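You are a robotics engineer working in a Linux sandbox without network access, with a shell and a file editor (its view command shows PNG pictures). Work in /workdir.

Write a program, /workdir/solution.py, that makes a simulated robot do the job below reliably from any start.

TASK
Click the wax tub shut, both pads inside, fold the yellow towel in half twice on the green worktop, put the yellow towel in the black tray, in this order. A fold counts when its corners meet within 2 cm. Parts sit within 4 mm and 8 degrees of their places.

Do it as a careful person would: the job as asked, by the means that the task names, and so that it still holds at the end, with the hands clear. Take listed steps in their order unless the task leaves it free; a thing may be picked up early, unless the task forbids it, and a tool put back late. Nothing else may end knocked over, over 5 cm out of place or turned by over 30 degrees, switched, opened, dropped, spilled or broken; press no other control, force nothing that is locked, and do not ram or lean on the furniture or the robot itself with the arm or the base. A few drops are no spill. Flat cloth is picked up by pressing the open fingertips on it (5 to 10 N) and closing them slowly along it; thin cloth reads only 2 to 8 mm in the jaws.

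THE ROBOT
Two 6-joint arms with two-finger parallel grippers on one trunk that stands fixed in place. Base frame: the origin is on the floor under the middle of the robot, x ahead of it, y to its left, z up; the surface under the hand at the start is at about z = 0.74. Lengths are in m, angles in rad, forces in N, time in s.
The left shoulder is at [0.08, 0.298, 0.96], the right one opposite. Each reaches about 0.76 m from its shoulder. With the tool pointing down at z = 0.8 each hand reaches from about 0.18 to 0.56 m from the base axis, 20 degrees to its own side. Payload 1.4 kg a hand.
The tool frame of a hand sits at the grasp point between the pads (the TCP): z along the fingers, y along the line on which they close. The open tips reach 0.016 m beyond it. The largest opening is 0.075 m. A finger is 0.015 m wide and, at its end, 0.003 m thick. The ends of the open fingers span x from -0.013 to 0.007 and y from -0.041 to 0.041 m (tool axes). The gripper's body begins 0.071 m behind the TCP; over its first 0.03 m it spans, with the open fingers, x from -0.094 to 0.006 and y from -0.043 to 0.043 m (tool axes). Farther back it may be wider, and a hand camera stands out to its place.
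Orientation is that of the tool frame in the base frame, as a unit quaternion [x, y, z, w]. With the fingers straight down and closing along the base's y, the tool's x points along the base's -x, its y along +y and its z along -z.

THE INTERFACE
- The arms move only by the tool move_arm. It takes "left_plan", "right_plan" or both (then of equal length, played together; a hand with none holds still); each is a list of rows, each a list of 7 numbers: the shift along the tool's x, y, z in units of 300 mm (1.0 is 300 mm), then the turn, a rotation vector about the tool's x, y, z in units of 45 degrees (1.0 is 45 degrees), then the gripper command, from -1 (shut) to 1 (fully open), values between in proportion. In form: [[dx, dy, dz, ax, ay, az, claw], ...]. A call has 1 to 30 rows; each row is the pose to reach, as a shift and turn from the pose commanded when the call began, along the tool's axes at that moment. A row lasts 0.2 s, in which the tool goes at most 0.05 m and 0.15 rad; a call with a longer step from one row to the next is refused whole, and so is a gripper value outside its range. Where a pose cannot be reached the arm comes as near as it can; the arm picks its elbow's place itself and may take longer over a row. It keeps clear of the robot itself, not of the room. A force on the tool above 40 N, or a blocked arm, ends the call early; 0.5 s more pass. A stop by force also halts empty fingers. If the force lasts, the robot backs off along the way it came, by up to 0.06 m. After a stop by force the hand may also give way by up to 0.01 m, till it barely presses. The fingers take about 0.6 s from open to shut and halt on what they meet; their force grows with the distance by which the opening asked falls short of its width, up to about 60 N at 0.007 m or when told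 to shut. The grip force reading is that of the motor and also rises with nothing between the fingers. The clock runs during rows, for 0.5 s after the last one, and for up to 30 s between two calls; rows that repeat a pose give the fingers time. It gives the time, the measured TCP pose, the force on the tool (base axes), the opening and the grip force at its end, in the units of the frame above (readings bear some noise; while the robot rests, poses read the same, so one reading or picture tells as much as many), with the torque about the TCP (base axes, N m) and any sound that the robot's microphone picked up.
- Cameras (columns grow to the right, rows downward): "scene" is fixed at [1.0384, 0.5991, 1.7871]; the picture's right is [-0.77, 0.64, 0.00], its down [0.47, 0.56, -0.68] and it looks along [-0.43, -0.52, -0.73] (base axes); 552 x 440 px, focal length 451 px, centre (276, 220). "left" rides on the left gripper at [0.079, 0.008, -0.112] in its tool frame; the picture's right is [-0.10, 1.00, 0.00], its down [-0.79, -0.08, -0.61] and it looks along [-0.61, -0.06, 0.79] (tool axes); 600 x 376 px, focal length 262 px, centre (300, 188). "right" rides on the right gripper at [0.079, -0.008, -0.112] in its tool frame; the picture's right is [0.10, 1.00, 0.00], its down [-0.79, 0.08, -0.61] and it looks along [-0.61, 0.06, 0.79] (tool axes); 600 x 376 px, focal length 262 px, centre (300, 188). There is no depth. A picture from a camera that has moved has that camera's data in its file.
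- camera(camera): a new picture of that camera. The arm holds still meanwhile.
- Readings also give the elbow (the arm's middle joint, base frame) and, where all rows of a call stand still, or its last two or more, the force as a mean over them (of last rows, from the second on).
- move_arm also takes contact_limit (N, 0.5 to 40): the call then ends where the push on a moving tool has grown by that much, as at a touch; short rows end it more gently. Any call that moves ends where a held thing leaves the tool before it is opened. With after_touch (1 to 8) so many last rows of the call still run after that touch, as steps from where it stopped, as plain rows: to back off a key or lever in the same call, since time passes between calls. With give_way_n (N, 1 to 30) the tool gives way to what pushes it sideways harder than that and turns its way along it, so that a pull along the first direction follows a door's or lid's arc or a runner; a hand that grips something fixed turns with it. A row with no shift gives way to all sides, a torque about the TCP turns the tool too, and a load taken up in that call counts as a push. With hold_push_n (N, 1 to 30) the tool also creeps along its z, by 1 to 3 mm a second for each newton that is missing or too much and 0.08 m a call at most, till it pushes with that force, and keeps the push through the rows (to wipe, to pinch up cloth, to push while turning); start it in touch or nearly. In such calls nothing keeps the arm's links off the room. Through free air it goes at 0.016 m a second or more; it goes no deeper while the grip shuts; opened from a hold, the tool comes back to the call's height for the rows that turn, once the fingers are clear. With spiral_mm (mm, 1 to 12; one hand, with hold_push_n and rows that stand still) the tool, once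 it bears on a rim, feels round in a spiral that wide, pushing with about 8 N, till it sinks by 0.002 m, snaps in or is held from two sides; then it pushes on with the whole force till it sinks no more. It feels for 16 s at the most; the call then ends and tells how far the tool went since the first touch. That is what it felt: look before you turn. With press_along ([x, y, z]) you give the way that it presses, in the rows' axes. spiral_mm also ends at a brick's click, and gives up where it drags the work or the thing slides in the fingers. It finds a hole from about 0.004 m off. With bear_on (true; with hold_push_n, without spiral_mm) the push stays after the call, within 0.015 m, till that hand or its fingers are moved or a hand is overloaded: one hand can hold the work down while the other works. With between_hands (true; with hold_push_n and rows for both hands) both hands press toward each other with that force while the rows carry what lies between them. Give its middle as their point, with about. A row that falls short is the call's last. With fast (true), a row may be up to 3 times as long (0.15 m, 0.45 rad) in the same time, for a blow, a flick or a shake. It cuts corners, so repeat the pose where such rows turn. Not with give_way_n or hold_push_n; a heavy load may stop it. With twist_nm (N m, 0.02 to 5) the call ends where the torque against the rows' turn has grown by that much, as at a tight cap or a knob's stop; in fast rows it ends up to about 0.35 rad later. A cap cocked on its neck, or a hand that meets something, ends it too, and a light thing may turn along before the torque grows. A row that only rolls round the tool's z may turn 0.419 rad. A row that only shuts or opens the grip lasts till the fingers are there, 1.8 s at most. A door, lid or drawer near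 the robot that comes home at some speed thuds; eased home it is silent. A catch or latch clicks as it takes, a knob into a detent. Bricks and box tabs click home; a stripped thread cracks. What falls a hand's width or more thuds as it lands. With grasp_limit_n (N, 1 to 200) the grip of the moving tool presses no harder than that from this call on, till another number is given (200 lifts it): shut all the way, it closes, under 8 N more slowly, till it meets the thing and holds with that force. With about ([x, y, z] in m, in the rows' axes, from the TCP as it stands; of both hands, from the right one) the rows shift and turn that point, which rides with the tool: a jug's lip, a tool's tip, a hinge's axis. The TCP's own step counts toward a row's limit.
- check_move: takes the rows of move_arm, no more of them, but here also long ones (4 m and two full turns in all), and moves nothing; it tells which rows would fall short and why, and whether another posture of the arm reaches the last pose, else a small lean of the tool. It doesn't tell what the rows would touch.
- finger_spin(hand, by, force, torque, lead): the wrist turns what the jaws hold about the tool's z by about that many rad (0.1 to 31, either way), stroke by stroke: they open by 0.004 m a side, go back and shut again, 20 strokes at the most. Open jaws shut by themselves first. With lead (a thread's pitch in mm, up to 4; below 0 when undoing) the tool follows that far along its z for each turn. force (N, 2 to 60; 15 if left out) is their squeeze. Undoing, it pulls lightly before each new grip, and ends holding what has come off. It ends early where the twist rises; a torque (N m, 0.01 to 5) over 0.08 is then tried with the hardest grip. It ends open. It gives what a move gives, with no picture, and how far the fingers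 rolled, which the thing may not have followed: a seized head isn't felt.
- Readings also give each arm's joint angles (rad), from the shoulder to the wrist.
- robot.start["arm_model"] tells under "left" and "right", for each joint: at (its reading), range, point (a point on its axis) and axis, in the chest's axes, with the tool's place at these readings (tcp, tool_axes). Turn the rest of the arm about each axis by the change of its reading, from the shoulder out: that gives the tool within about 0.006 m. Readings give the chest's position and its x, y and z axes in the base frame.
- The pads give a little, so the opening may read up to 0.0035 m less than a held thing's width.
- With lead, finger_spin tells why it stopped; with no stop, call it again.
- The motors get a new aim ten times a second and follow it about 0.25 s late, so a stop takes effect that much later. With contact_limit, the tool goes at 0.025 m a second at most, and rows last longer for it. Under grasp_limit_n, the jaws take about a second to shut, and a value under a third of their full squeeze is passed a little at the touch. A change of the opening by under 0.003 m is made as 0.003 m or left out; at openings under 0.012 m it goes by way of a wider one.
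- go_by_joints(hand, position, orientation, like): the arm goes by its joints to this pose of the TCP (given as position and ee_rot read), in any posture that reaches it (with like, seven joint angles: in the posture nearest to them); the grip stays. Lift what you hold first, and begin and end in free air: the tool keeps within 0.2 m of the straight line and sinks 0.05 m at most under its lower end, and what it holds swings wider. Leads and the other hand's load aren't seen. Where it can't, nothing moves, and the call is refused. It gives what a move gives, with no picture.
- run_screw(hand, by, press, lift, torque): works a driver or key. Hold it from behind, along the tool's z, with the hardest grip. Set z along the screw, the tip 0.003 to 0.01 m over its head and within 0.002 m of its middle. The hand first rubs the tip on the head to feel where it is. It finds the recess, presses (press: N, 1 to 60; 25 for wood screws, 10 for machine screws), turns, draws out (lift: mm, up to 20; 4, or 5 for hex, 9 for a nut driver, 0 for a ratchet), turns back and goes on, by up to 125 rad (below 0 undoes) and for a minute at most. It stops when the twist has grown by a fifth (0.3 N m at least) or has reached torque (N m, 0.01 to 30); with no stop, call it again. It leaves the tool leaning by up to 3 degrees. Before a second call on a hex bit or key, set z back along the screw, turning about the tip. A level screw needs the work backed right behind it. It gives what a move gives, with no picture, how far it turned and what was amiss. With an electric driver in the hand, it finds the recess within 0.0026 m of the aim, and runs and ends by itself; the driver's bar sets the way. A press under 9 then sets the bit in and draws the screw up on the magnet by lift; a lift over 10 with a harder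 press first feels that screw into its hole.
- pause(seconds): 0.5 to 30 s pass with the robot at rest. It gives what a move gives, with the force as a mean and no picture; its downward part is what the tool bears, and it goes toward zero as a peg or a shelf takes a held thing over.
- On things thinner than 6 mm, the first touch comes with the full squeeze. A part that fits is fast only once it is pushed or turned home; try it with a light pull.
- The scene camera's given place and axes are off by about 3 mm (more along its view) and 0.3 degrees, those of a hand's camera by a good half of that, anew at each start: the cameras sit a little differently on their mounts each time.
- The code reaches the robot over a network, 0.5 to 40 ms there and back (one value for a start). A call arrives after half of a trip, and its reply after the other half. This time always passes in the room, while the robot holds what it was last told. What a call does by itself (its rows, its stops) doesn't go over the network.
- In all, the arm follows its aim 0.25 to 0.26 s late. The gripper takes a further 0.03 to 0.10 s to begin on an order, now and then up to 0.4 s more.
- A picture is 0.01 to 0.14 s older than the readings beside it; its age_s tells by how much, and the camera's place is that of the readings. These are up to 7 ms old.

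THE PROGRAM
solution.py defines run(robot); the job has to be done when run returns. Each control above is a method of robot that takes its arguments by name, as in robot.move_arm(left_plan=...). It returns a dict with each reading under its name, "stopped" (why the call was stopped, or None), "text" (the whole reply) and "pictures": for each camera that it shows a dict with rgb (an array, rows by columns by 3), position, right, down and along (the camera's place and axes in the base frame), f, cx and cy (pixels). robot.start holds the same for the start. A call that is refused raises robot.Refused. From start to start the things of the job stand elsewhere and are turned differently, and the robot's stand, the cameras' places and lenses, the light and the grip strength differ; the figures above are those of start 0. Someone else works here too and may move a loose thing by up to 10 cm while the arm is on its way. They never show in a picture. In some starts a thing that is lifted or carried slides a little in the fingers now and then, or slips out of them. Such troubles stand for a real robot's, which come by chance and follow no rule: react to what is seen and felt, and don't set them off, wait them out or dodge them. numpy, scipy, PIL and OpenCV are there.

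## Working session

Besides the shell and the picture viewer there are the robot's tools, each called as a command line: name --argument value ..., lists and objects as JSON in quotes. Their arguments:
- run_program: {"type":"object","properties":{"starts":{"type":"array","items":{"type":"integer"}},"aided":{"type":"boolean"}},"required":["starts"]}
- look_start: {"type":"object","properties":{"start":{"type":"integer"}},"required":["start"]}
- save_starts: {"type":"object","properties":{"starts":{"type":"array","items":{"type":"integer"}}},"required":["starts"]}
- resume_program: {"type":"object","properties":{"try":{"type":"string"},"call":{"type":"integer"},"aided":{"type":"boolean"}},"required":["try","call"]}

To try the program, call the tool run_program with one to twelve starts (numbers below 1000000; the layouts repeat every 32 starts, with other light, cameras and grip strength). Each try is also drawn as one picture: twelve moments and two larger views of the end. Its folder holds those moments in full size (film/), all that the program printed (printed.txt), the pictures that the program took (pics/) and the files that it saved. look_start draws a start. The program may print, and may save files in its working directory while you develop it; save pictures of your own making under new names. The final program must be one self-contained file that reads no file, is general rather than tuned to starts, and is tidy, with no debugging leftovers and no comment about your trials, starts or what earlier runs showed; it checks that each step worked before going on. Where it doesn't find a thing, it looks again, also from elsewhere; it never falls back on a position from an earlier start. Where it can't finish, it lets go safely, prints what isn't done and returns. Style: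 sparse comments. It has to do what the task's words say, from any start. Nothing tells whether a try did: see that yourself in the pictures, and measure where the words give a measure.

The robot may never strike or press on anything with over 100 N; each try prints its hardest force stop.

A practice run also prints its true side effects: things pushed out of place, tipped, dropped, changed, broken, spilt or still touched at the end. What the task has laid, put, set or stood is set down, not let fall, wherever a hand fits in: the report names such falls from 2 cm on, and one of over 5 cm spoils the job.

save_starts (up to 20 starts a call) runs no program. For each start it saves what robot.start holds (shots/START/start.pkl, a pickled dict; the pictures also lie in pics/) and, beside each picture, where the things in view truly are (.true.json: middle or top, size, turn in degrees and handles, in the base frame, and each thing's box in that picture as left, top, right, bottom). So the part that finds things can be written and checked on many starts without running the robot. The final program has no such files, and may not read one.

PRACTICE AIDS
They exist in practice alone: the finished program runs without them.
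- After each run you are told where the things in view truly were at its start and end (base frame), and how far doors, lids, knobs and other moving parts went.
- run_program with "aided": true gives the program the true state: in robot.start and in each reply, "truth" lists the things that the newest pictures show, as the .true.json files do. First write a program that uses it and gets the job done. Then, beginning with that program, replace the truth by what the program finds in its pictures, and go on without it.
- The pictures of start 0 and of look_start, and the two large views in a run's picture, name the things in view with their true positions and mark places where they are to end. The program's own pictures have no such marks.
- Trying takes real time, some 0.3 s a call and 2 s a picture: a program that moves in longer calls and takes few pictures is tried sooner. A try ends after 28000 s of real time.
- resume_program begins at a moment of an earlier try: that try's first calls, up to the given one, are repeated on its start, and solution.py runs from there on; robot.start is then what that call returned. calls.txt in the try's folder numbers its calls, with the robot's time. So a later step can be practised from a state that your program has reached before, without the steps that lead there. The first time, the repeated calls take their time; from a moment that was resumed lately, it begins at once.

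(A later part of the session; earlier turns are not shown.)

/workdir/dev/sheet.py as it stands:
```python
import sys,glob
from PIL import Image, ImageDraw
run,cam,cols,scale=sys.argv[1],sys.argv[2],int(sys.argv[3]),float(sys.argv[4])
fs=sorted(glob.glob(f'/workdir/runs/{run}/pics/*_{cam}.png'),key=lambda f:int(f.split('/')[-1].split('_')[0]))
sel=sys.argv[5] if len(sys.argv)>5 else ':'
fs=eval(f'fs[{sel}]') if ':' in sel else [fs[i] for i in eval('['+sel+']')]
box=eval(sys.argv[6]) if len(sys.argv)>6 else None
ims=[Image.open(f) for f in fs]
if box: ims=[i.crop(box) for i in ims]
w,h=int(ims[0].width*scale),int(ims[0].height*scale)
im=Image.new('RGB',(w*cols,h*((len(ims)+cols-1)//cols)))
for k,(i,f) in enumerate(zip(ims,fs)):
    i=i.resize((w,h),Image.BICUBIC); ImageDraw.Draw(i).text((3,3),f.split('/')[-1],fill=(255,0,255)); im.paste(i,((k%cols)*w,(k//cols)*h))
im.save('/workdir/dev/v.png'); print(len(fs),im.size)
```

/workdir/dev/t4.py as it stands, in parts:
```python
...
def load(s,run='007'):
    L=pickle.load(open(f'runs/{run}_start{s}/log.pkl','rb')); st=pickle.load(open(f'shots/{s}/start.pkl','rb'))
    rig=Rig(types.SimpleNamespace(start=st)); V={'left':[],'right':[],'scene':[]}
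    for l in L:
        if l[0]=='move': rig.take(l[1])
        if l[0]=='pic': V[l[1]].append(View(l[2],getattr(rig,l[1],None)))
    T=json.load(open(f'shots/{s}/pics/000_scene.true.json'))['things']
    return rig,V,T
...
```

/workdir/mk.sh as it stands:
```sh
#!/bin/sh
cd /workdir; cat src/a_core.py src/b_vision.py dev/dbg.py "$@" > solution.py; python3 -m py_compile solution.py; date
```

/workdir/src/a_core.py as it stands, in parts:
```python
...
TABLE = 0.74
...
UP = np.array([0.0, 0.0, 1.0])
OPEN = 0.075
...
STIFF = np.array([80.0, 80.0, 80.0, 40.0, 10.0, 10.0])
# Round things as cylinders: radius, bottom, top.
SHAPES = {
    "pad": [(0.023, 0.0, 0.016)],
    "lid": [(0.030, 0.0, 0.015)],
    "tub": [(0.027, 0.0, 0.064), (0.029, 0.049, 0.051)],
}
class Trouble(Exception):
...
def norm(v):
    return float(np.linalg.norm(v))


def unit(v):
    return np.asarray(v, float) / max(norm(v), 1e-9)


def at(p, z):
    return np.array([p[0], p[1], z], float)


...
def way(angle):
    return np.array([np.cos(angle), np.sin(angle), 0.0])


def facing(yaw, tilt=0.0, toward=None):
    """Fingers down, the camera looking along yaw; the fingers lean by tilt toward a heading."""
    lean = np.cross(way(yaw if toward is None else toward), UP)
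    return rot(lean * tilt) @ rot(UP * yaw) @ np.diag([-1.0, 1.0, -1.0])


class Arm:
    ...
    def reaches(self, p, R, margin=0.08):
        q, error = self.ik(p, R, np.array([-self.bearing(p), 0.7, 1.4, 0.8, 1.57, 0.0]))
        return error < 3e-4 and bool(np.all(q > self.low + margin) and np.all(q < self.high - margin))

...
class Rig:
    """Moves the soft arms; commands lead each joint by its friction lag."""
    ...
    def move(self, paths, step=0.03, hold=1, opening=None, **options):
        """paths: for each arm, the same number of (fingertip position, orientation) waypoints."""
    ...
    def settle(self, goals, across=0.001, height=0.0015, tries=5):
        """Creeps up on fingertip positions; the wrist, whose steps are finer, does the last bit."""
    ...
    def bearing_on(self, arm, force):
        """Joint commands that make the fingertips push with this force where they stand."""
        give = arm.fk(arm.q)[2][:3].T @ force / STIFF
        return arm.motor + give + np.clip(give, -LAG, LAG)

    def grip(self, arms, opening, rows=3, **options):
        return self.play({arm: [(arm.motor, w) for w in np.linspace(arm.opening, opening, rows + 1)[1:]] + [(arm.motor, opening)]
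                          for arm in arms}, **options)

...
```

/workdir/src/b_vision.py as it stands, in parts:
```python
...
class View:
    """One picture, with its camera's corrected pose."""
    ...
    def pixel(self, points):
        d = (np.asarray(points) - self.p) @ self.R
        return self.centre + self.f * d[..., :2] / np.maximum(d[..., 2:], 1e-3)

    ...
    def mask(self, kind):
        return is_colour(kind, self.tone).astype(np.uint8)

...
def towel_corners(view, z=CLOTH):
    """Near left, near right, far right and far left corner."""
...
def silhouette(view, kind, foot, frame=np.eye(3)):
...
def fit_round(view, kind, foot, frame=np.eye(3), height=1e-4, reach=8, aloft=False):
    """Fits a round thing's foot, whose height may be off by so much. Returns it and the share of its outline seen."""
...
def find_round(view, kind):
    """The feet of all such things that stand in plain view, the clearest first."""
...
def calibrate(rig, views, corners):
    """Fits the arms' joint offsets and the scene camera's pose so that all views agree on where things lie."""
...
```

View /workdir/dev/v.png

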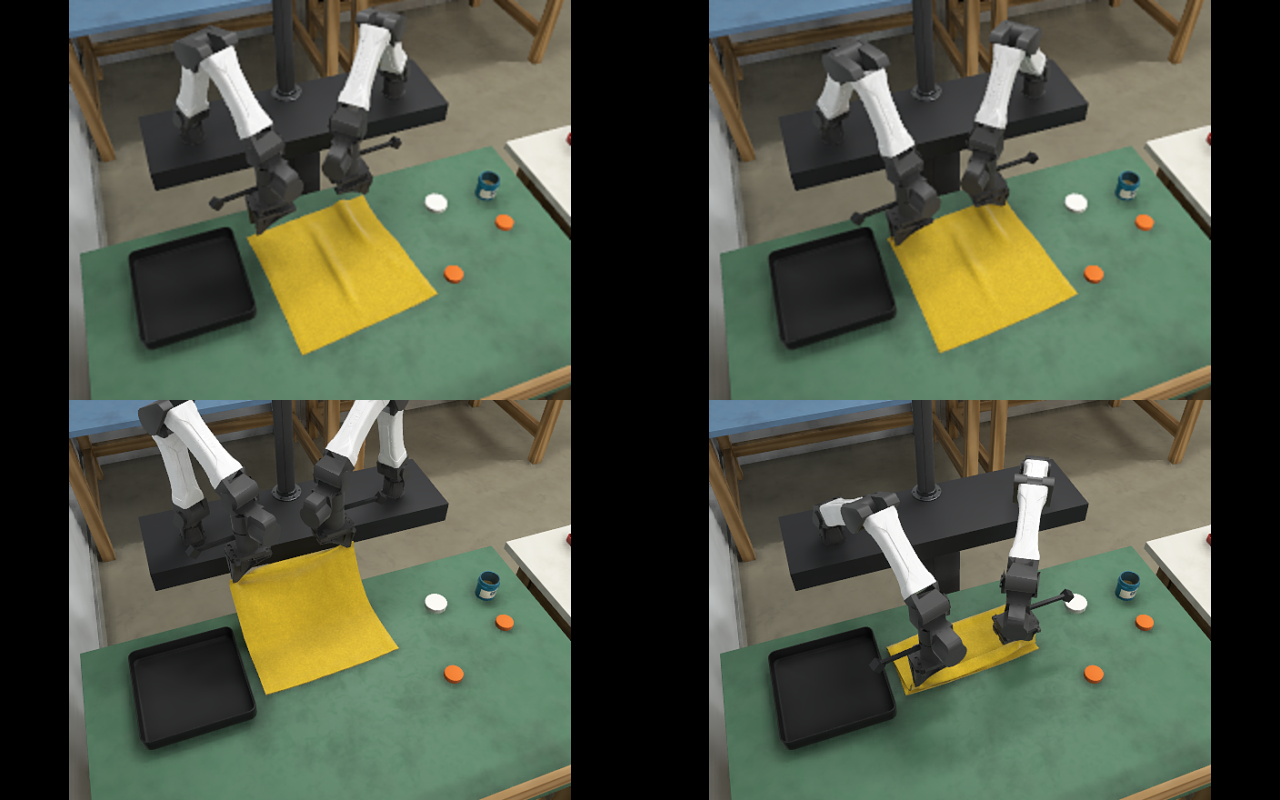

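```bash
cd /workdir && cat > src/c_tub.py <<'EOF'


def hand_points(opening):
    """A rough shell of the fingers, the gripper's body and the camera, from the fingertips in tool axes."""
    points = [(x, side * (opening / 2 + y), -0.076 * t)
              for t in np.linspace(0, 1, 8) for side in (-1, 1)
              for x, y in ((0.008 - 0.016 * t, 0.0), (-0.012 - 0.06 * t, 0.0), (-0.03 * t, 0.004 + 0.036 * t))]
    points += [(x, y, -0.087) for x in (-0.096, -0.06, -0.03, 0.004) for y in (-0.06, -0.03, 0, 0.03, 0.06)]
    points += [(0.077 + x, y, -0.128 + z) for x in (-0.02, 0.02) for y in (-0.025, 0, 0.025) for z in (-0.02, 0.02)]
    return np.array(points)


def clearance(p, R, opening, things):
    """The least distance between the hand and round things, given as (kind, foot)."""
    points = p + hand_points(opening) @ R.T
    least = 1.0
    for kind, foot in things:
        radius, _, top = SHAPES[kind][0]
        across = np.linalg.norm(points[:, :2] - foot[:2], axis=1) - radius - 0.002
        least = min(least, np.maximum(across, points[:, 2] - foot[2] - top - 0.004).min())
    return least


class Tub:
    """The left hand puts the pads into the tub and presses the lid on."""

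    def __init__(self, rig, things):
        self.rig, self.arm = rig, rig.left
        self.things = things
        self.tilt = 0.0

    def others(self, foot):
        return [(kind, other) for kind, other in self.things if norm(other[:2] - foot[:2]) > 0.02]

    def known(self, kind):
        return [foot for name, foot in self.things if name == kind]

    def note(self, view):
        """Updates the list of things by a view; what it should show but doesn't is struck off."""
        for kind in SHAPES:
            feet = find_round(view, kind)
            green = view.mask("green")
            kept = []
            for foot in self.known(kind):
                shape = silhouette(view, kind, foot) > 0
                gone = shape.sum() > 30 and green[shape].mean() > 0.6
                if not gone and all(norm(foot - new) > 0.035 for new in feet):
                    kept.append(foot)
            feet = (feet + kept)[:2 if kind == "pad" else 1]
            self.things = [item for item in self.things if item[0] != kind] + [(kind, foot) for foot in feet]

    def posture(self, p, tilts, opening):
        """The least tilted, clearest orientation in which the hand reaches p and the air above it."""
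        best, bearing = (-9, None, None), self.arm.bearing(p)
        for turn in np.radians([0, 20, -20, 40, -40, 60, -60, 80, -80, 100, -100]):
            for tilt in tilts:
                R = facing(bearing + turn, tilt)
                score = min(clearance(p, R, opening, self.others(p)), 0.015) - 0.002 * abs(turn) - 0.02 * tilt
                if score < best[0]:
                    continue
                if self.arm.reaches(p, R) and self.arm.reaches(at(p, max(CARRY, p[2] + 0.03)), R):
                    best = (score, R, tilt)
        if best[1] is None:
            raise Trouble("a thing lies out of reach")
        return best[1:]

    def travel(self, p, R, **options):
        arm = self.arm
        high = max(CARRY, p[2])
        path = [(at(arm.p, high), arm.R)] if arm.p[2] < high - 0.015 else []
        return self.rig.move({arm: path + [(at(p, high), R)] + ([(p, R)] if p[2] < high else [])}, **options)

    def search(self, kind):
        """Looks for a thing from the scene camera and from several places above the worktop."""
        for x, y in ((None, None), (0.3, 0.3), (0.4, 0.15), (0.38, 0.45), (0.22, 0.4), (0.45, 0.3)):
            if x:
                self.travel(np.array([x, y, 0.95]), facing(self.arm.bearing((x, y))))
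                self.note(self.rig.look(self.arm))
            self.note(self.rig.look())
            if self.known(kind):
                return
        raise Trouble(f"the {kind} can't be found")

    def nearest(self, kind, p):
        if not self.known(kind):
            self.search(kind)
        return min(self.known(kind), key=lambda foot: norm(foot[:2] - p[:2]))

    def hover(self, kind, foot, height, tilts, **options):
        """Goes above a thing, following it if it was moved. Returns its foot, and the hand's orientation."""
        for _ in range(6):
            R, self.tilt = self.posture(foot + UP * height, tilts, OPEN if kind != "tub" else 0.05)
            self.travel(at(foot, CARRY + (0.01 if kind == "tub" else 0)), R, **options)
            view = self.rig.look(self.arm)
            self.note(view)
            now, share = fit_round(view, kind, foot, height=0.004, reach=14)
            if share > 0.3 and norm(now[:2] - foot[:2]) < 0.012:
                return now, R
            self.note(self.rig.look())
            foot = self.nearest(kind, foot)
        raise Trouble(f"the {kind} isn't where it was seen")

    def held(self, kind, view):
        """Where the held thing's foot lies in the base frame, or None."""
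        frame = self.arm.R @ self.carried[1]
        guess = self.arm.p + self.arm.R @ self.carried[0]
        foot, share = fit_round(view, kind, guess, frame, height=0.004, reach=12, aloft=True)
        debug('held', kind, mm(foot), round(share, 2), mm(self.arm.R.T @ (foot - self.arm.p)), true_foot(self.rig, kind, foot))
        if share < 0.25 or abs(self.arm.width - 2 * SHAPES[kind][0][0]) > 0.006:
            return None
        self.carried = (self.arm.R.T @ (foot - self.arm.p), self.carried[1])
        return foot

    def pick(self, kind, foot, tilts):
        """Feels for the worktop round a thing, rises a little and takes it. Returns whether it is held."""
        rig, arm = self.rig, self.arm
        foot, R = self.hover(kind, foot, 0.0, tilts, opening=OPEN)
        # A tilted finger's lowest corner lies ahead of the thing's middle.
        lowest = UP * 0.006 * np.sin(self.tilt)
        rig.move({arm: [(foot + UP * 0.03 + lowest, R)]})
        now, share = fit_round(rig.look(arm), kind, foot, height=0.004, reach=12)
        debug('pick', kind, mm(foot), mm(now), round(share, 2), true_foot(rig, kind, now), 'tilt', self.tilt)
        if share < 0.3 or norm(now[:2] - foot[:2]) > 0.012:
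            return False
        rig.settle({arm: now + UP * 0.024 + lowest}, across=0.0015, height=0.005, tries=3)
        rig.move({arm: [(now - UP * 0.007 + lowest, R)]}, step=0.008)
        floor = arm.p[2]
        show(rig, 'floor')
        if floor > now[2] + lowest[2] + 0.008:
            return False
        rig.move({arm: [(at(now, floor + GRIP_HEIGHT[kind] - 0.001), R)]}, step=0.004)
        show(rig, 'rise')
        rig.settle({arm: at(now, floor + GRIP_HEIGHT[kind])}, across=0.002)
        show(rig, 'settled')
        self.carried = (arm.R.T @ (at(now, floor - lowest[2]) - arm.p), arm.R.T)
        rig.grip([arm], 0.0, grasp_limit_n=SQUEEZE[kind])
        show(rig, 'gripped')
        self.things = self.others(now)
        rig.move({arm: [(arm.p + UP * 0.025, R)]}, step=0.012)
        return self.held(kind, rig.look(arm)) is not None

    def let_go(self, opening):
        self.rig.grip([self.arm], opening)
        self.rig.move({self.arm: [(at(self.arm.p, max(CARRY, self.arm.p[2] + 0.03)), self.arm.R)]}, step=0.015)

    def align(self, kind):
        """Brings the held thing just above the tub's mouth. Returns the tub's foot, or None if it was lost."""
        rig, arm = self.rig, self.arm
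        tub, R = self.hover("tub", self.nearest("tub", arm.p), RIM, [self.tilt])
        above = 0.012
        for _ in range(8):
            view = rig.look(arm)
            foot = self.held(kind, view)
            tub, share = fit_round(view, "tub", tub, height=0.004, reach=8)
            if foot is None:
                return None
            if share < 0.2:
                tub, R = self.hover("tub", self.nearest("tub", tub), RIM, [self.tilt])
                above = 0.012
                continue
            error = tub + UP * (RIM + above) - foot
            debug('align', mm(tub), round(share, 2), true_foot(rig, 'tub', tub), 'error', mm(error))
            if above < 0.01 and norm(error[:2]) < 0.0008 and abs(error[2]) < 0.003:
                break
            if abs(error[2]) > 0.004:
                goal = arm.p + error
                rig.move({arm: [(goal, R)]}, step=0.01)
            else:
                goal = arm.p + error + UP * (0.004 - above)
                if above > 0.01:
                    rig.move({arm: [(goal, R)]}, step=0.004)
                rig.settle({arm: goal}, across=0.0006, height=0.002, tries=3)
                above = 0.004
        return tub

    def insert_pad(self):
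        rig, arm = self.rig, self.arm
        for _ in range(3):
            tub = self.align("pad")
            if tub is None:
                return False
            rig.move({arm: [(at(arm.p, tub[2] + RIM - 0.002 + 0.006 * np.sin(self.tilt)), arm.R)]}, step=0.004)
            depth = tub[2] + RIM - self.held("pad", rig.look(arm))[2]
            show(rig, 'in %s' % mm(depth))
            if depth > 0.003:
                self.let_go(0.056)
                return True
            rig.move({arm: [(arm.p + UP * 0.012, arm.R)]}, step=0.006)
        return False
EOF
python3 - <<'EOF'
s=open('/workdir/src/a_core.py').read()
s=s.replace('''# Round things''','''CARRY = TABLE + 0.105
RIM = 0.064
GRIP_HEIGHT = {"pad": 0.008, "lid": 0.004}
SQUEEZE = {"pad": 20, "lid": 40}
# Round things''')
open('/workdir/src/a_core.py','w').write(s)
EOF
cat > src/e_survey.py <<'EOF'


def survey(rig):
    """Views the worktop from several poses of each hand and calibrates the arms. Returns the round things."""
    pictures = rig.robot.start["pictures"]
    scene = View(pictures["scene"])
    corners = towel_corners(scene)
    views = [scene] + [View(pictures[arm.name], arm) for arm in rig.arms]
    for ahead, aside, z, turn in ((0.02, 0.0, 0.97, 0.4), (0.1, 0.03, 0.9, 1.4), (0.0, 0.03, 0.87, -0.1)):
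        goals = {}
        for arm, corner in zip(rig.arms, corners):
            p, R = at(corner + [ahead, arm.side * aside, 0], z), facing(-arm.side * turn)
            p[0] = max(p[0], 0.28)
            while not arm.reaches(p, R) and p[0] > 0.28:
                p = p + 0.02 * unit(at(arm.base - p, 0))
            goals[arm] = [(p, R)]
        rig.move(goals, step=0.04, hold=2, opening=0.0)
        views += [rig.look(arm) for arm in rig.arms]
    counts, places = calibrate(rig, views, corners)
    debug('calibrated', counts, [np.degrees(a.offsets).round(1) for a in rig.arms], mm(places[:4, :2]).tolist())
    return views
EOF
cat > dev/dbg.py <<'EOF'


import pickle, time
np.set_printoptions(precision=4, suppress=True, linewidth=200)
LOG = []
RIG = []
def mm(v): return np.round(np.asarray(v) * 1000, 1)
def debug(*a): print('%6.1f' % (RIG[0].reply['clock'] if RIG else 0), *a)
_take, _look, _play = Rig.take, Rig.look, Rig.play
def take(self, reply):
    RIG[:] = [self]
    _take(self, reply)
    self.truth = reply.get('truth')
    LOG.append(('move', {k: v for k, v in reply.items() if k != 'pictures'}))
    if reply['stopped']: debug('STOP', reply['stopped'])
    extra = [l for l in reply['text'].split('\n') if not l.startswith(('left_', 'right_', 'clock', 'chest', 'left joints', 'right joints', 'stopped'))]
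    if extra: debug('TEXT', extra)
def play(self, plans, **o):
    q0 = {a.name: a.motor for a in plans}
    r = _play(self, plans, **o)
    LOG.append(('play', {a.name: dict(q0=q0[a.name], cmd=np.array([x[0] for x in p]), q=a.motor, force=a.force) for a, p in plans.items()}, r))
    return r
def look(self, arm=None):
    name = arm.name if arm else 'scene'
    r = self.robot.camera(camera=name)
    self.truth = r.get('truth')
    v = View(r['pictures'][name], arm, self.scene_fix)
    LOG.append(('pic', name, r['pictures'][name], dict(p=v.p, R=v.R, hand=arm and (arm.p, arm.R, arm.width), fix=[(a.offsets, a.shift) for a in self.arms], scene_fix=self.scene_fix), r.get('truth'), self.reply['clock']))
    return v
Rig.take, Rig.look, Rig.play = take, look, play
def truth(rig, name):
    return [t for t in getattr(rig, 'truth', None) or [] if t['name'] == name]
def true_foot(rig, kind, near):
    T = truth(rig, {'pad': 'wax pad', 'tub': 'wax tub', 'lid': 'tub lid'}[kind])
    if not T: return ''
    t = min(T, key=lambda t: norm(np.array(t['centre']) - near))
    return 'TRUE %s tilt %s' % (mm([*t['centre'][:2], t['foot_top_z'][0]]), t['tilt'])
def show(rig, tag='', arms=None):
    s = tag
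    for a in arms or rig.arms[:1]:
        s += ' | %s tip %s F %s w %.1f g %.0f' % (a.name[0], mm(a.p), a.force.round(1), a.width * 1000, rig.reply[a.name + '_grip_force'])
    debug(s)
def tw(rig, tag=''):
    t = truth(rig, 'yellow towel')
    if t:
        C = np.array(t[0]['own_corners']); debug('   TOWEL', tag, (C * 1000).round().astype(int).tolist(), t[0]['top_z'], t[0]['lies_open']); return C
def save():
    pickle.dump(LOG, open('log.pkl', 'wb'))
EOF
cat > dev/e7.py <<'EOF'
def run(robot):
    rig = Rig(robot)
    try:
        views = survey(rig); tw(rig)
        tub = Tub(rig, [])
        for v in views:
            if v.arm is not rig.right: tub.note(v)
        debug(tub.things)
        rig.move({rig.right: [(np.array([0.3, -0.3, 0.9]), facing(0))]})
        tilts = np.radians(np.arange(0, 46, 5))
        for k in range(2):
            least = tub.posture(tub.nearest('tub', rig.left.p) + UP * RIM, tilts, 0.05)[1]
            if tub.pick('pad', tub.nearest('pad', rig.left.p), tilts[tilts >= least]):
                debug('inserted', tub.insert_pad()); rig.look(rig.left); debug(truth(rig, 'wax pad'))
        if tub.pick('lid', tub.nearest('lid', rig.left.p), tilts[tilts >= least]):
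            t = tub.align('lid'); a = rig.left
            rig.move({a: [(a.p - UP * 0.018, a.R)]}, step=0.004); show(rig, 'down'); tub.held('lid', rig.look(a))
            for f in (8, 14, 20, 26):
                rig.play({a: [(rig.bearing_on(a, -f * UP), 0.0)] * 2}); show(rig, 'press %d' % f); debug(true_foot(rig, 'lid', t), true_foot(rig, 'tub', t))
                if 'click' in rig.heard: break
            tub.held('lid', rig.look(a))
            rig.play({a: [(a.motor, 0.0)] * 2})
            tub.let_go(OPEN); rig.look(a); rig.look()
    finally:
        save()
EOF
./mk.sh src/c_tub.py src/e_survey.py dev/e7.py
```

```text
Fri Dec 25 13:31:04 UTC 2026
```

run_program --starts '[0]' --aided true

```text
start 0: the program ran to its end; ended at 56 s after 59 calls; force stops 0; side effects: none; picture: runs/009_start0/film.png
truly, at the start (base frame, m): wax tub middle [0.521, 0.421, 0.772], turned -122.0 degrees; wax pad middle [0.546, 0.19, 0.748], turned -23.0 degrees; wax pad middle [0.328, 0.356, 0.748], turned 1.0 degrees; tub lid middle [0.442, 0.222, 0.747], turned 128.0 degrees; yellow towel middle [0.498, -0.047, 0.744], its own corners [[0.304, 0.104, 0.744], [0.338, -0.238, 0.743], [0.693, -0.206, 0.745], [0.656, 0.147, 0.744]], 97% lying open; green worktop top [0.602, -0.05, 0.74], turned -90.0 degrees; black tray top [0.46, -0.4, 0.744], turned -90.0 degrees
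truly, at the end (base frame, m): wax tub middle [0.521, 0.421, 0.772], turned -122.0 degrees; wax pad middle [0.546, 0.19, 0.748], turned -23.0 degrees; wax pad middle [0.359, 0.417, 0.748], turned 0.0 degrees; tub lid middle [0.521, 0.421, 0.801], turned 155.0 degrees; yellow towel middle [0.498, -0.047, 0.744], its own corners [[0.304, 0.104, 0.744], [0.338, -0.238, 0.743], [0.693, -0.206, 0.745], [0.656, 0.147, 0.744]], 97% lying open; green worktop top [0.602, -0.05, 0.74], turned -90.0 degrees; black tray top [0.46, -0.4, 0.744], turned -90.0 degrees; black tray middle [0.46, -0.4, 0.76], turned -90.0 degrees
, 744]] 0.757 0.97
   8.4 [('pad', array([0.3267, 0.3575, 0.74  ])), ('pad', array([0.5418, 0.1895, 0.74  ])), ('lid', array([0.4396, 0.2227, 0.74  ])), ('tub', array([0.5168, 0.4184, 0.74  ]))]
  15.9 pick pad [330.8 358.3 733.9] [330.8 358.3 733.9] 0.0 TRUE [350. 401. 740.] tilt 0 tilt 0.08726646259971647
  20.4 pick pad [360.5 418.6 734.5] [363.4 420.5 735.3] 0.95 TRUE [359. 417. 740.] tilt 0 tilt 0.08726646259971647
  23.0 floor | l tip [359.  418.7 744.2] F [-0.6 -0.4 13.9] w 74.5 g 0
  27.8 pick lid [440.1 223.6 738. ] [442.8 221.  738.4] 1.0 TRUE [442. 222. 740.] tilt 0 tilt 0.08726646259971647
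  31.1 floor | l tip [435.7 223.1 744.1] F [-0.7 -1.3  7.9] w 74.5 g 0
  32.5 rise | l tip [435.9 223.3 743.8] F [ 3.6 -0.6 -0.4] w 74.5 g 0
  34.3 settled | l tip [441.8 221.8 748.9] F [-2.2 -0.1  0.3] w 74.5 g 0
  36.0 gripped | l tip [441.5 221.8 748.9] F [-1.2  0.2 -0.1] w 58.6 g 36
  37.3 held lid [439.1 220.4 761.8] 0.84 [ 0.8 -1.7  9.7] TRUE [440. 220. 763.] tilt 2
  40.5 held lid [517.6 424.4 842.8] 0.85 [ 0.5 -1.5  9.7] TRUE [513. 426. 843.] tilt 2
  40.5 align [523.3 418.4 743. ] 0.47 TRUE [521. 421. 740.] tilt 0 error [  5.7  -6.  -23.8]
  41.9 held lid [521.4 417.1 817.1] 0.84 [ 0.8 -1.6  9.4] TRUE [519. 417. 817.] tilt 1
  41.9 align [522.2 420.3 742.2] 0.42 TRUE [521. 421. 740.] tilt 0 error [0.8 3.2 1.1]
  45.0 held lid [521.9 420.9 809.9] 0.84 [ 1.1 -1.5  9.9] TRUE [519. 421. 810.] tilt 1
  45.0 align [521.7 420.8 745.1] 0.39 TRUE [521. 421. 740.] tilt 0 error [-0.2 -0.2  3.2]
  46.0 held lid [522.5 421.  813.8] 0.85 [ 0.9 -1.6  9.8] TRUE [519. 421. 813.] tilt 1
  46.0 align [522.3 420.7 746.4] 0.42 TRUE [521. 421. 740.] tilt 0 error [-0.1 -0.4  0.6]
  47.7 down | l tip [519.8 422.  810.1] F [-1.  -0.1  4.3] w 58.6 g 36
  47.7 held lid [520.3 420.1 800.4] 0.84 [ 0.7 -1.9  9.7] TRUE [518. 421. 803.] tilt 1
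  48.7 press 8 | l tip [519.  421.  807.9] F [ 0.4  0.5 10.6] w 58.6 g 36
  48.7 TRUE [518. 420. 798.] tilt 6 TRUE [521. 420. 740.] tilt 1
  49.6 press 14 | l tip [517.5 420.7 803.2] F [ 0.4 -0.3 14.4] w 58.6 g 36
  49.6 TRUE [517. 420. 787.] tilt 15 TRUE [521. 421. 740.] tilt 0
  50.5 press 20 | l tip [515.5 420.2 800.6] F [ 1.7  0.7 22.6] w 58.6 g 36
  50.5 TRUE [517. 420. 787.] tilt 15 TRUE [521. 421. 740.] tilt 0
  51.4 press 26 | l tip [514.5 419.6 799.7] F [ 2.8  0.4 28.3] w 58.6 g 36
  51.4 TRUE [517. 420. 787.] tilt 15 TRUE [521. 421. 740.] tilt 0
  51.4 held lid [514.  418.1 796.1] 0.45 [ 1.1 -1.2  3.5] TRUE [517. 420. 787.] tilt 15
```

```bash
cd /workdir && head -5 runs/009_start0/printed.txt; python3 dev/sheet.py 009_start0 left 5 0.62
```

```text
   8.4 calibrated [np.int64(21), np.int64(14)] [array([-0.2,  0.3,  0.7, -2.6, -2.6, -2. ]), array([ 0.1,  0.4,  0.5,  0.1, -1. ,  1. ])] [[300.8, 105.1], [333.0, -238.1], [687.8, -207.9], [653.5, 146.5]]
   8.4    TOWEL  [[304, 104, 744], [338, -238, 743], [693, -206, 745], [656, 147, 744]] 0.757 0.97
   8.4 [('pad', array([0.3267, 0.3575, 0.74  ])), ('pad', array([0.5418, 0.1895, 0.74  ])), ('lid', array([0.4396, 0.2227, 0.74  ])), ('tub', array([0.5168, 0.4184, 0.74  ]))]
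  15.9 pick pad [330.8 358.3 733.9] [330.8 358.3 733.9] 0.0 TRUE [350. 401. 740.] tilt 0 tilt 0.08726646259971647
  20.4 pick pad [360.5 418.6 734.5] [363.4 420.5 735.3] 0.95 TRUE [359. 417. 740.] tilt 0 tilt 0.08726646259971647
20 (1860, 932)
```

View /workdir/dev/v.png

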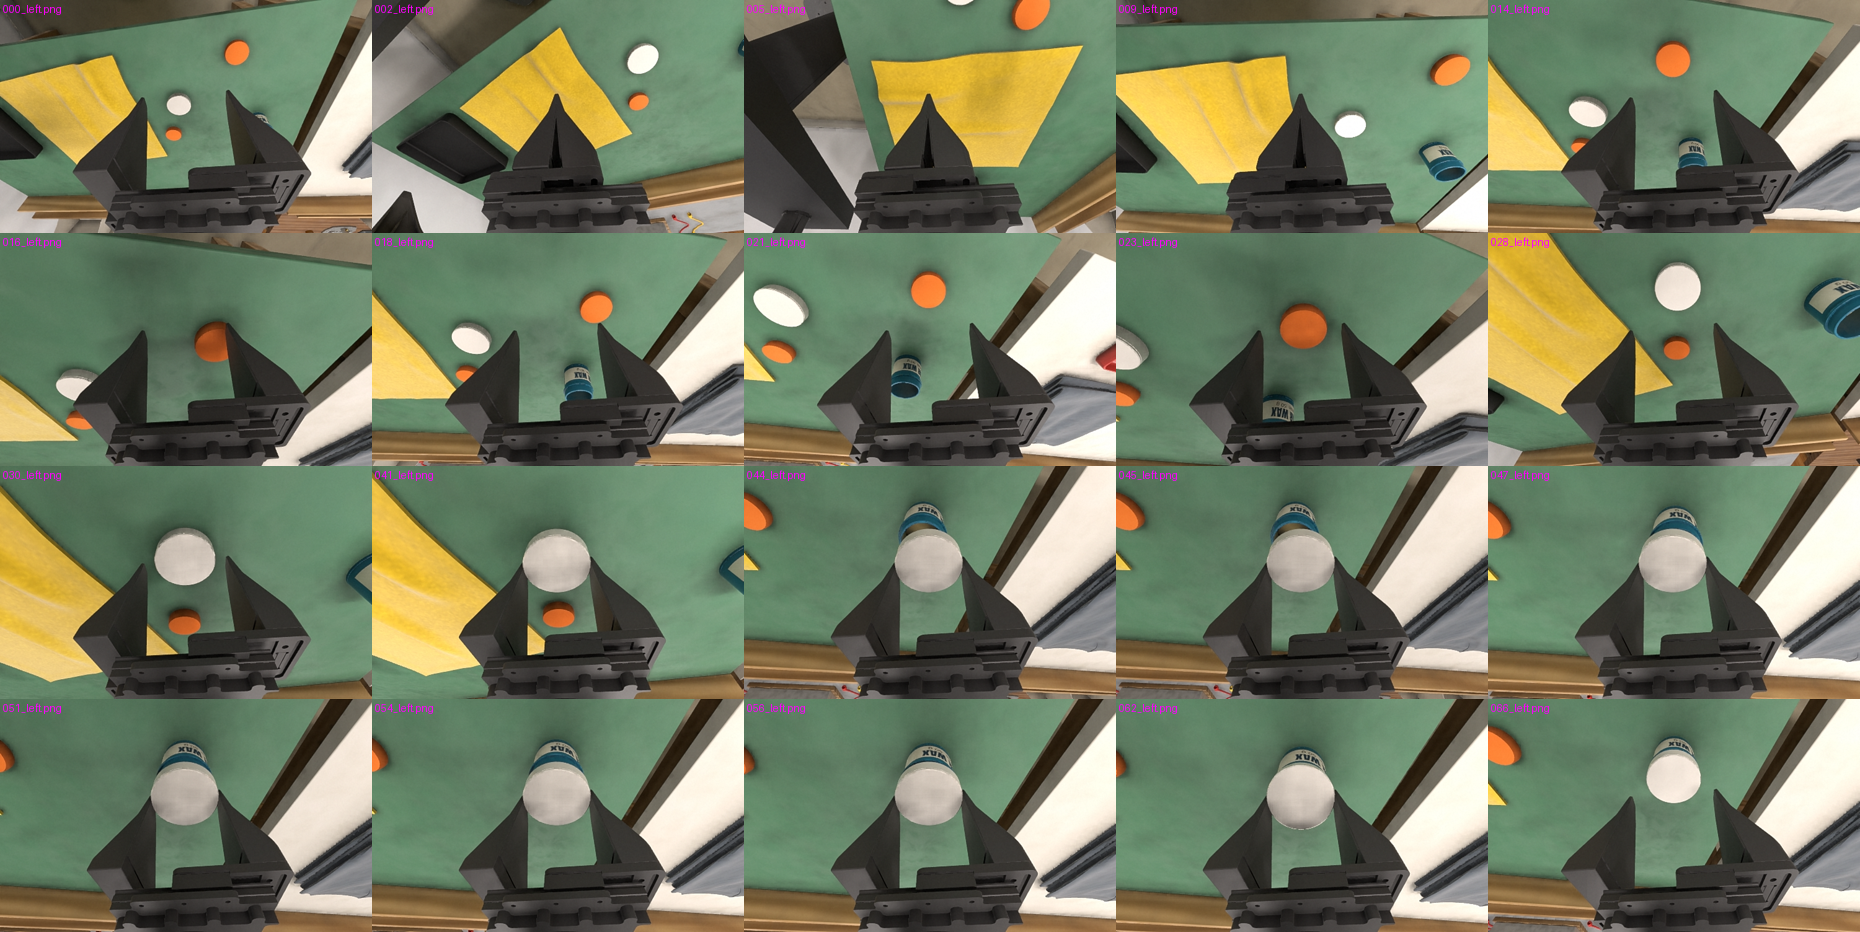

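```bash
cd /workdir && cat > dev/lib.py <<'EOF'
import pickle,sys,json,time,types,glob
exec(open('/workdir/src/a_core.py').read()); exec(open('/workdir/src/b_vision.py').read())
np.set_printoptions(precision=1,suppress=True,linewidth=220)
KN={'wax tub':'tub','wax pad':'pad','tub lid':'lid'}
def mm(v): return np.round(np.asarray(v)*1000,1)
def views(run,name=None):
    run=glob.glob(f'/workdir/runs/{run}*')[0]
    L=pickle.load(open(run+'/log.pkl','rb')); V=[]
    for l in L:
        if l[0]=='pic' and name in (None,l[1]):
            v=View(l[2]); v.p,v.R,v.hand,v.truth,v.clock,v.name=l[3]['p'],l[3]['R'],l[3]['hand'],l[4],l[5],l[1]; V.append(v)
    return V
def feet(v,kind): return [np.r_[t['centre'][:2],t['foot_top_z'][0]] for t in v.truth if KN.get(t['name'])==kind]
def overlay(v,centre,half,scale,sets):
    c=np.array(centre).astype(int); im=cv2.getRectSubPix(v.rgb.astype(np.uint8),(2*half+1,2*half+1),(float(c[0]),float(c[1])))
    im=cv2.resize(im,None,fx=scale,fy=scale,interpolation=cv2.INTER_CUBIC)
    for pts,col in sets:
        for u in pts: cv2.circle(im,tuple((((u-c+half)+.5)*scale-.5).round().astype(int).tolist()),1,col,-1)
    return im
def sheet(ims,cols,name='/workdir/dev/v.png'):
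    ims=ims+[ims[0]*0]*(-len(ims)%cols)
    cv2.imwrite(name,np.vstack([np.hstack(ims[i:i+cols]) for i in range(0,len(ims),cols)])[...,::-1])
def rings(v,kind,foot,frame=np.eye(3)):
    ring=np.array([way(a) for a in np.linspace(0,2*np.pi,60)])
    return v.pixel(foot+np.vstack([ring*r+UP*z for r,lo,hi in SHAPES[kind] for z in (lo,hi)])@frame.T)
EOF
cat > dev/t7.py <<'EOF'
exec(open('/workdir/dev/lib.py').read())
V=views('009','left'); last=[]
_b=View.border
def border(self,*a):
    r=_b(self,*a); last[:]=[r[0]]; return r
View.border=border
ims=[]
for i,k in ((7,'pad'),(9,'lid'),(10,'lid'),(12,'tub'),(14,'tub'),(11,'tub')):
    v=V[i]; f=min(feet(v,k),key=lambda f:norm(f-v.hand[0])); g,sh=fit_round(v,k,f,height=.01,aloft=f[2]>.75); print(k,mm(f),mm(g-f),sh)
    ims.append(overlay(v,v.pixel(g+UP*SHAPES[k][0][2]/2),62,5,[(rings(v,k,g),(0,255,255)),(last[0],(255,0,0))]))
sheet(ims,3)
EOF
python3 dev/t7.py
```

```text
pad [359. 417. 740.] [ 4.4  3.5 -4.7] 0.9555183564604157
lid [442. 222. 740.] [ 0.8 -1.  -1.6] 0.9975511892655363
lid [440. 220. 763.] [-1.4  0.5 -0.5] 0.838165940388664
tub [521. 421. 740.] [ 2.3 -2.6  3. ] 0.46293094845966515
tub [521. 421. 740.] [ 0.5 -0.3  5.8] 0.3863265861056879
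tub [521. 421. 740.] [ 2.1 -2.7  3.1] 0.462967432752464
```

View /workdir/dev/v.png

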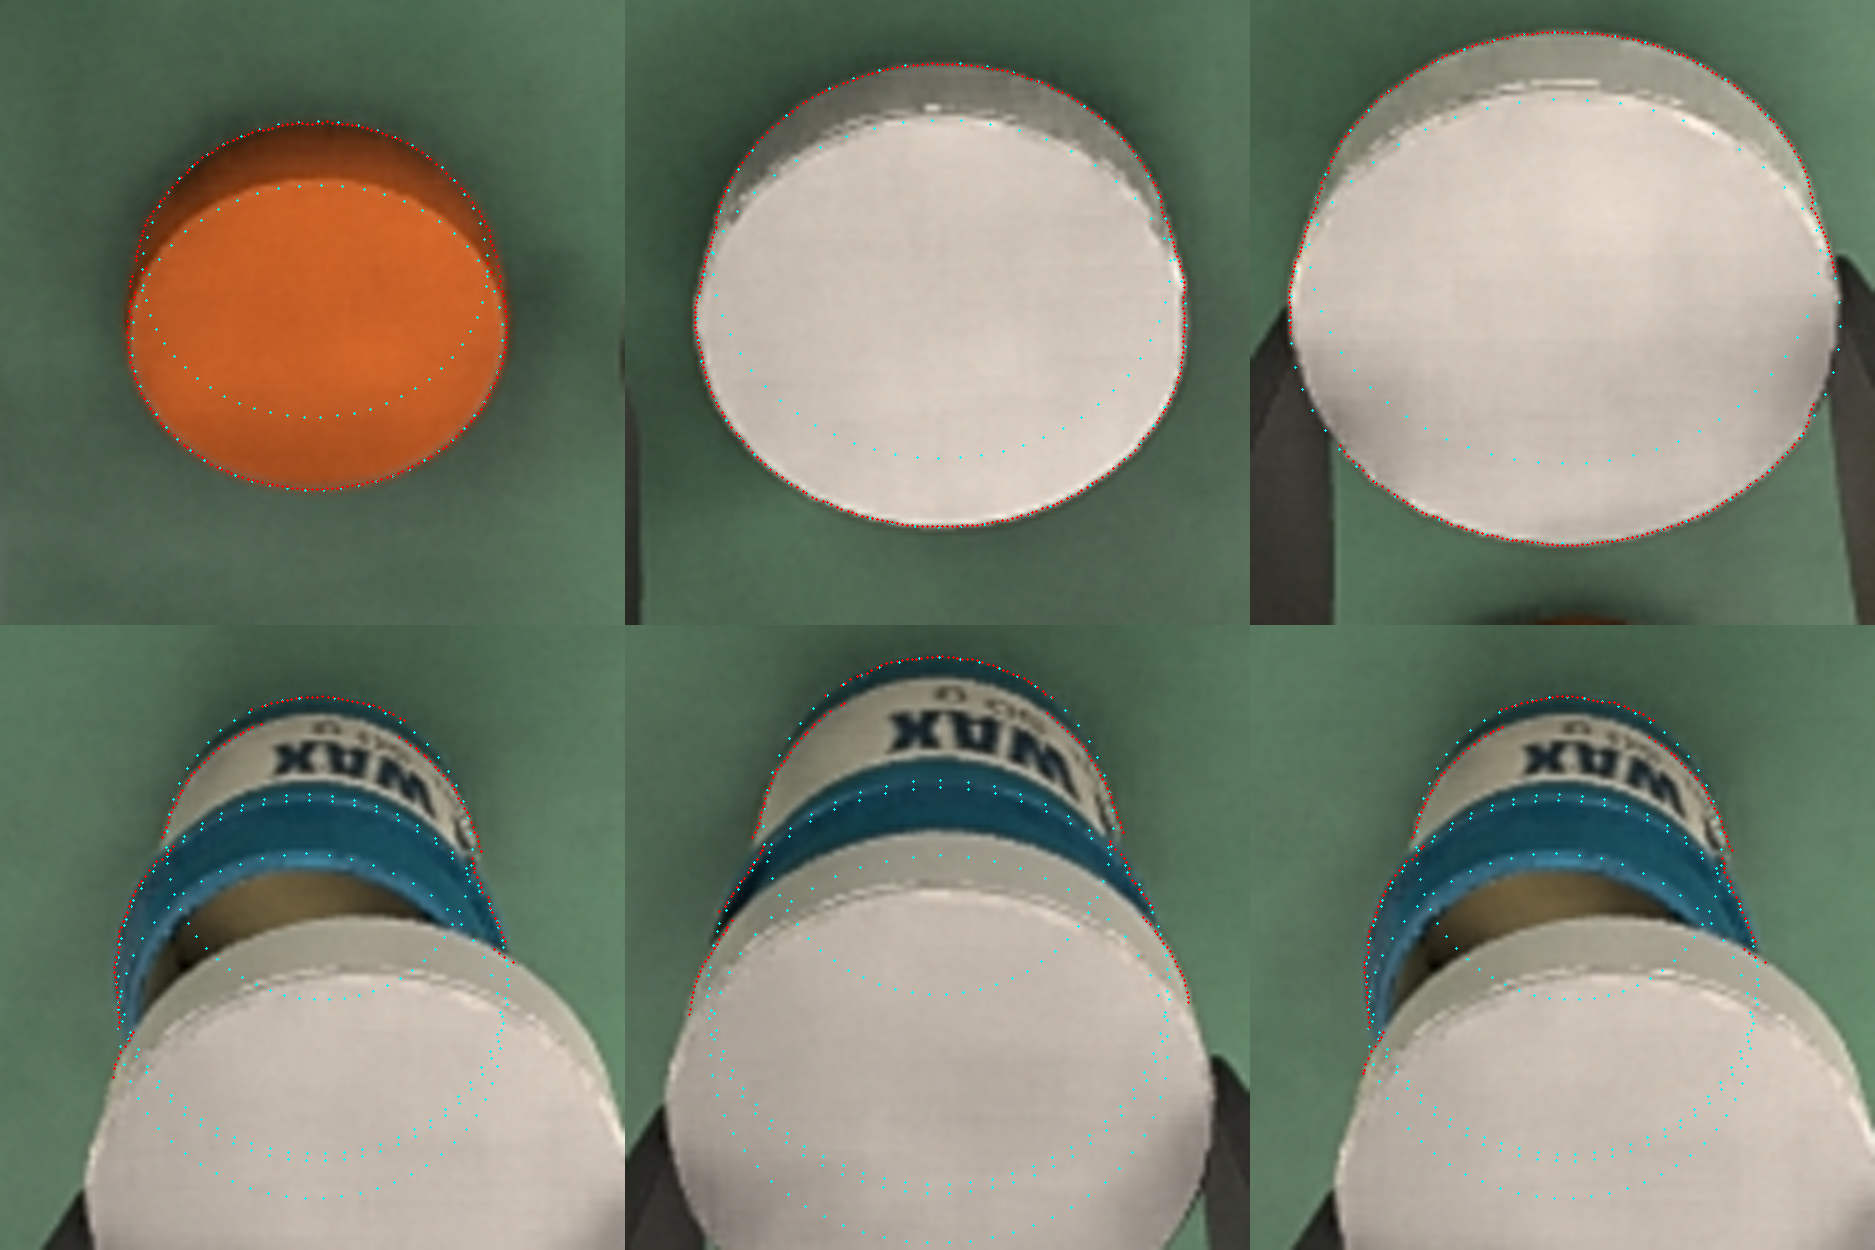

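```bash
cd /workdir && cat > dev/e8.py <<'EOF'
def run(robot):
    rig = Rig(robot); a = rig.left
    try:
        views = survey(rig); tw(rig)
        tub = Tub(rig, [])
        for v in views:
            if v.arm is not rig.right: tub.note(v)
        rig.move({rig.right: [(np.array([0.3, -0.3, 0.9]), facing(0))]})
        tilts = np.radians(np.arange(0, 46, 5))
        for kind in ('tub', 'pad', 'lid'):
            foot, R = tub.hover(kind, tub.nearest(kind, a.p), RIM if kind == 'tub' else 0, tilts, opening=OPEN)
            rig.move({a: [(at(foot, TABLE + 0.15), R)]}); rig.look(a)
            for z in ((0.12, 0.1, 0.08) if kind == 'tub' else (0.1, 0.06, 0.035)):
                rig.move({a: [(at(foot, TABLE + z), R)]}, hold=2); v = rig.look(a)
                foot, sh = fit_round(v, kind, foot, height=0.005); debug(kind, z, mm(foot), sh, true_foot(rig, kind, foot))
            if kind != 'tub':
                rig.move({a: [(at(foot, TABLE + 0.012), R)]}, step=0.01); rig.look(a)
                rig.move({a: [(at(foot, TABLE - 0.002), R)]}, step=0.004); rig.look(a); show(rig, 'floor')
                rig.move({a: [(at(foot, TABLE - 0.008), R)]}, step=0.004); rig.look(a); show(rig, 'floor')
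    finally:
        save()
EOF
./mk.sh src/c_tub.py src/e_survey.py dev/e8.py
```

```text
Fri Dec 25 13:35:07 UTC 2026
```

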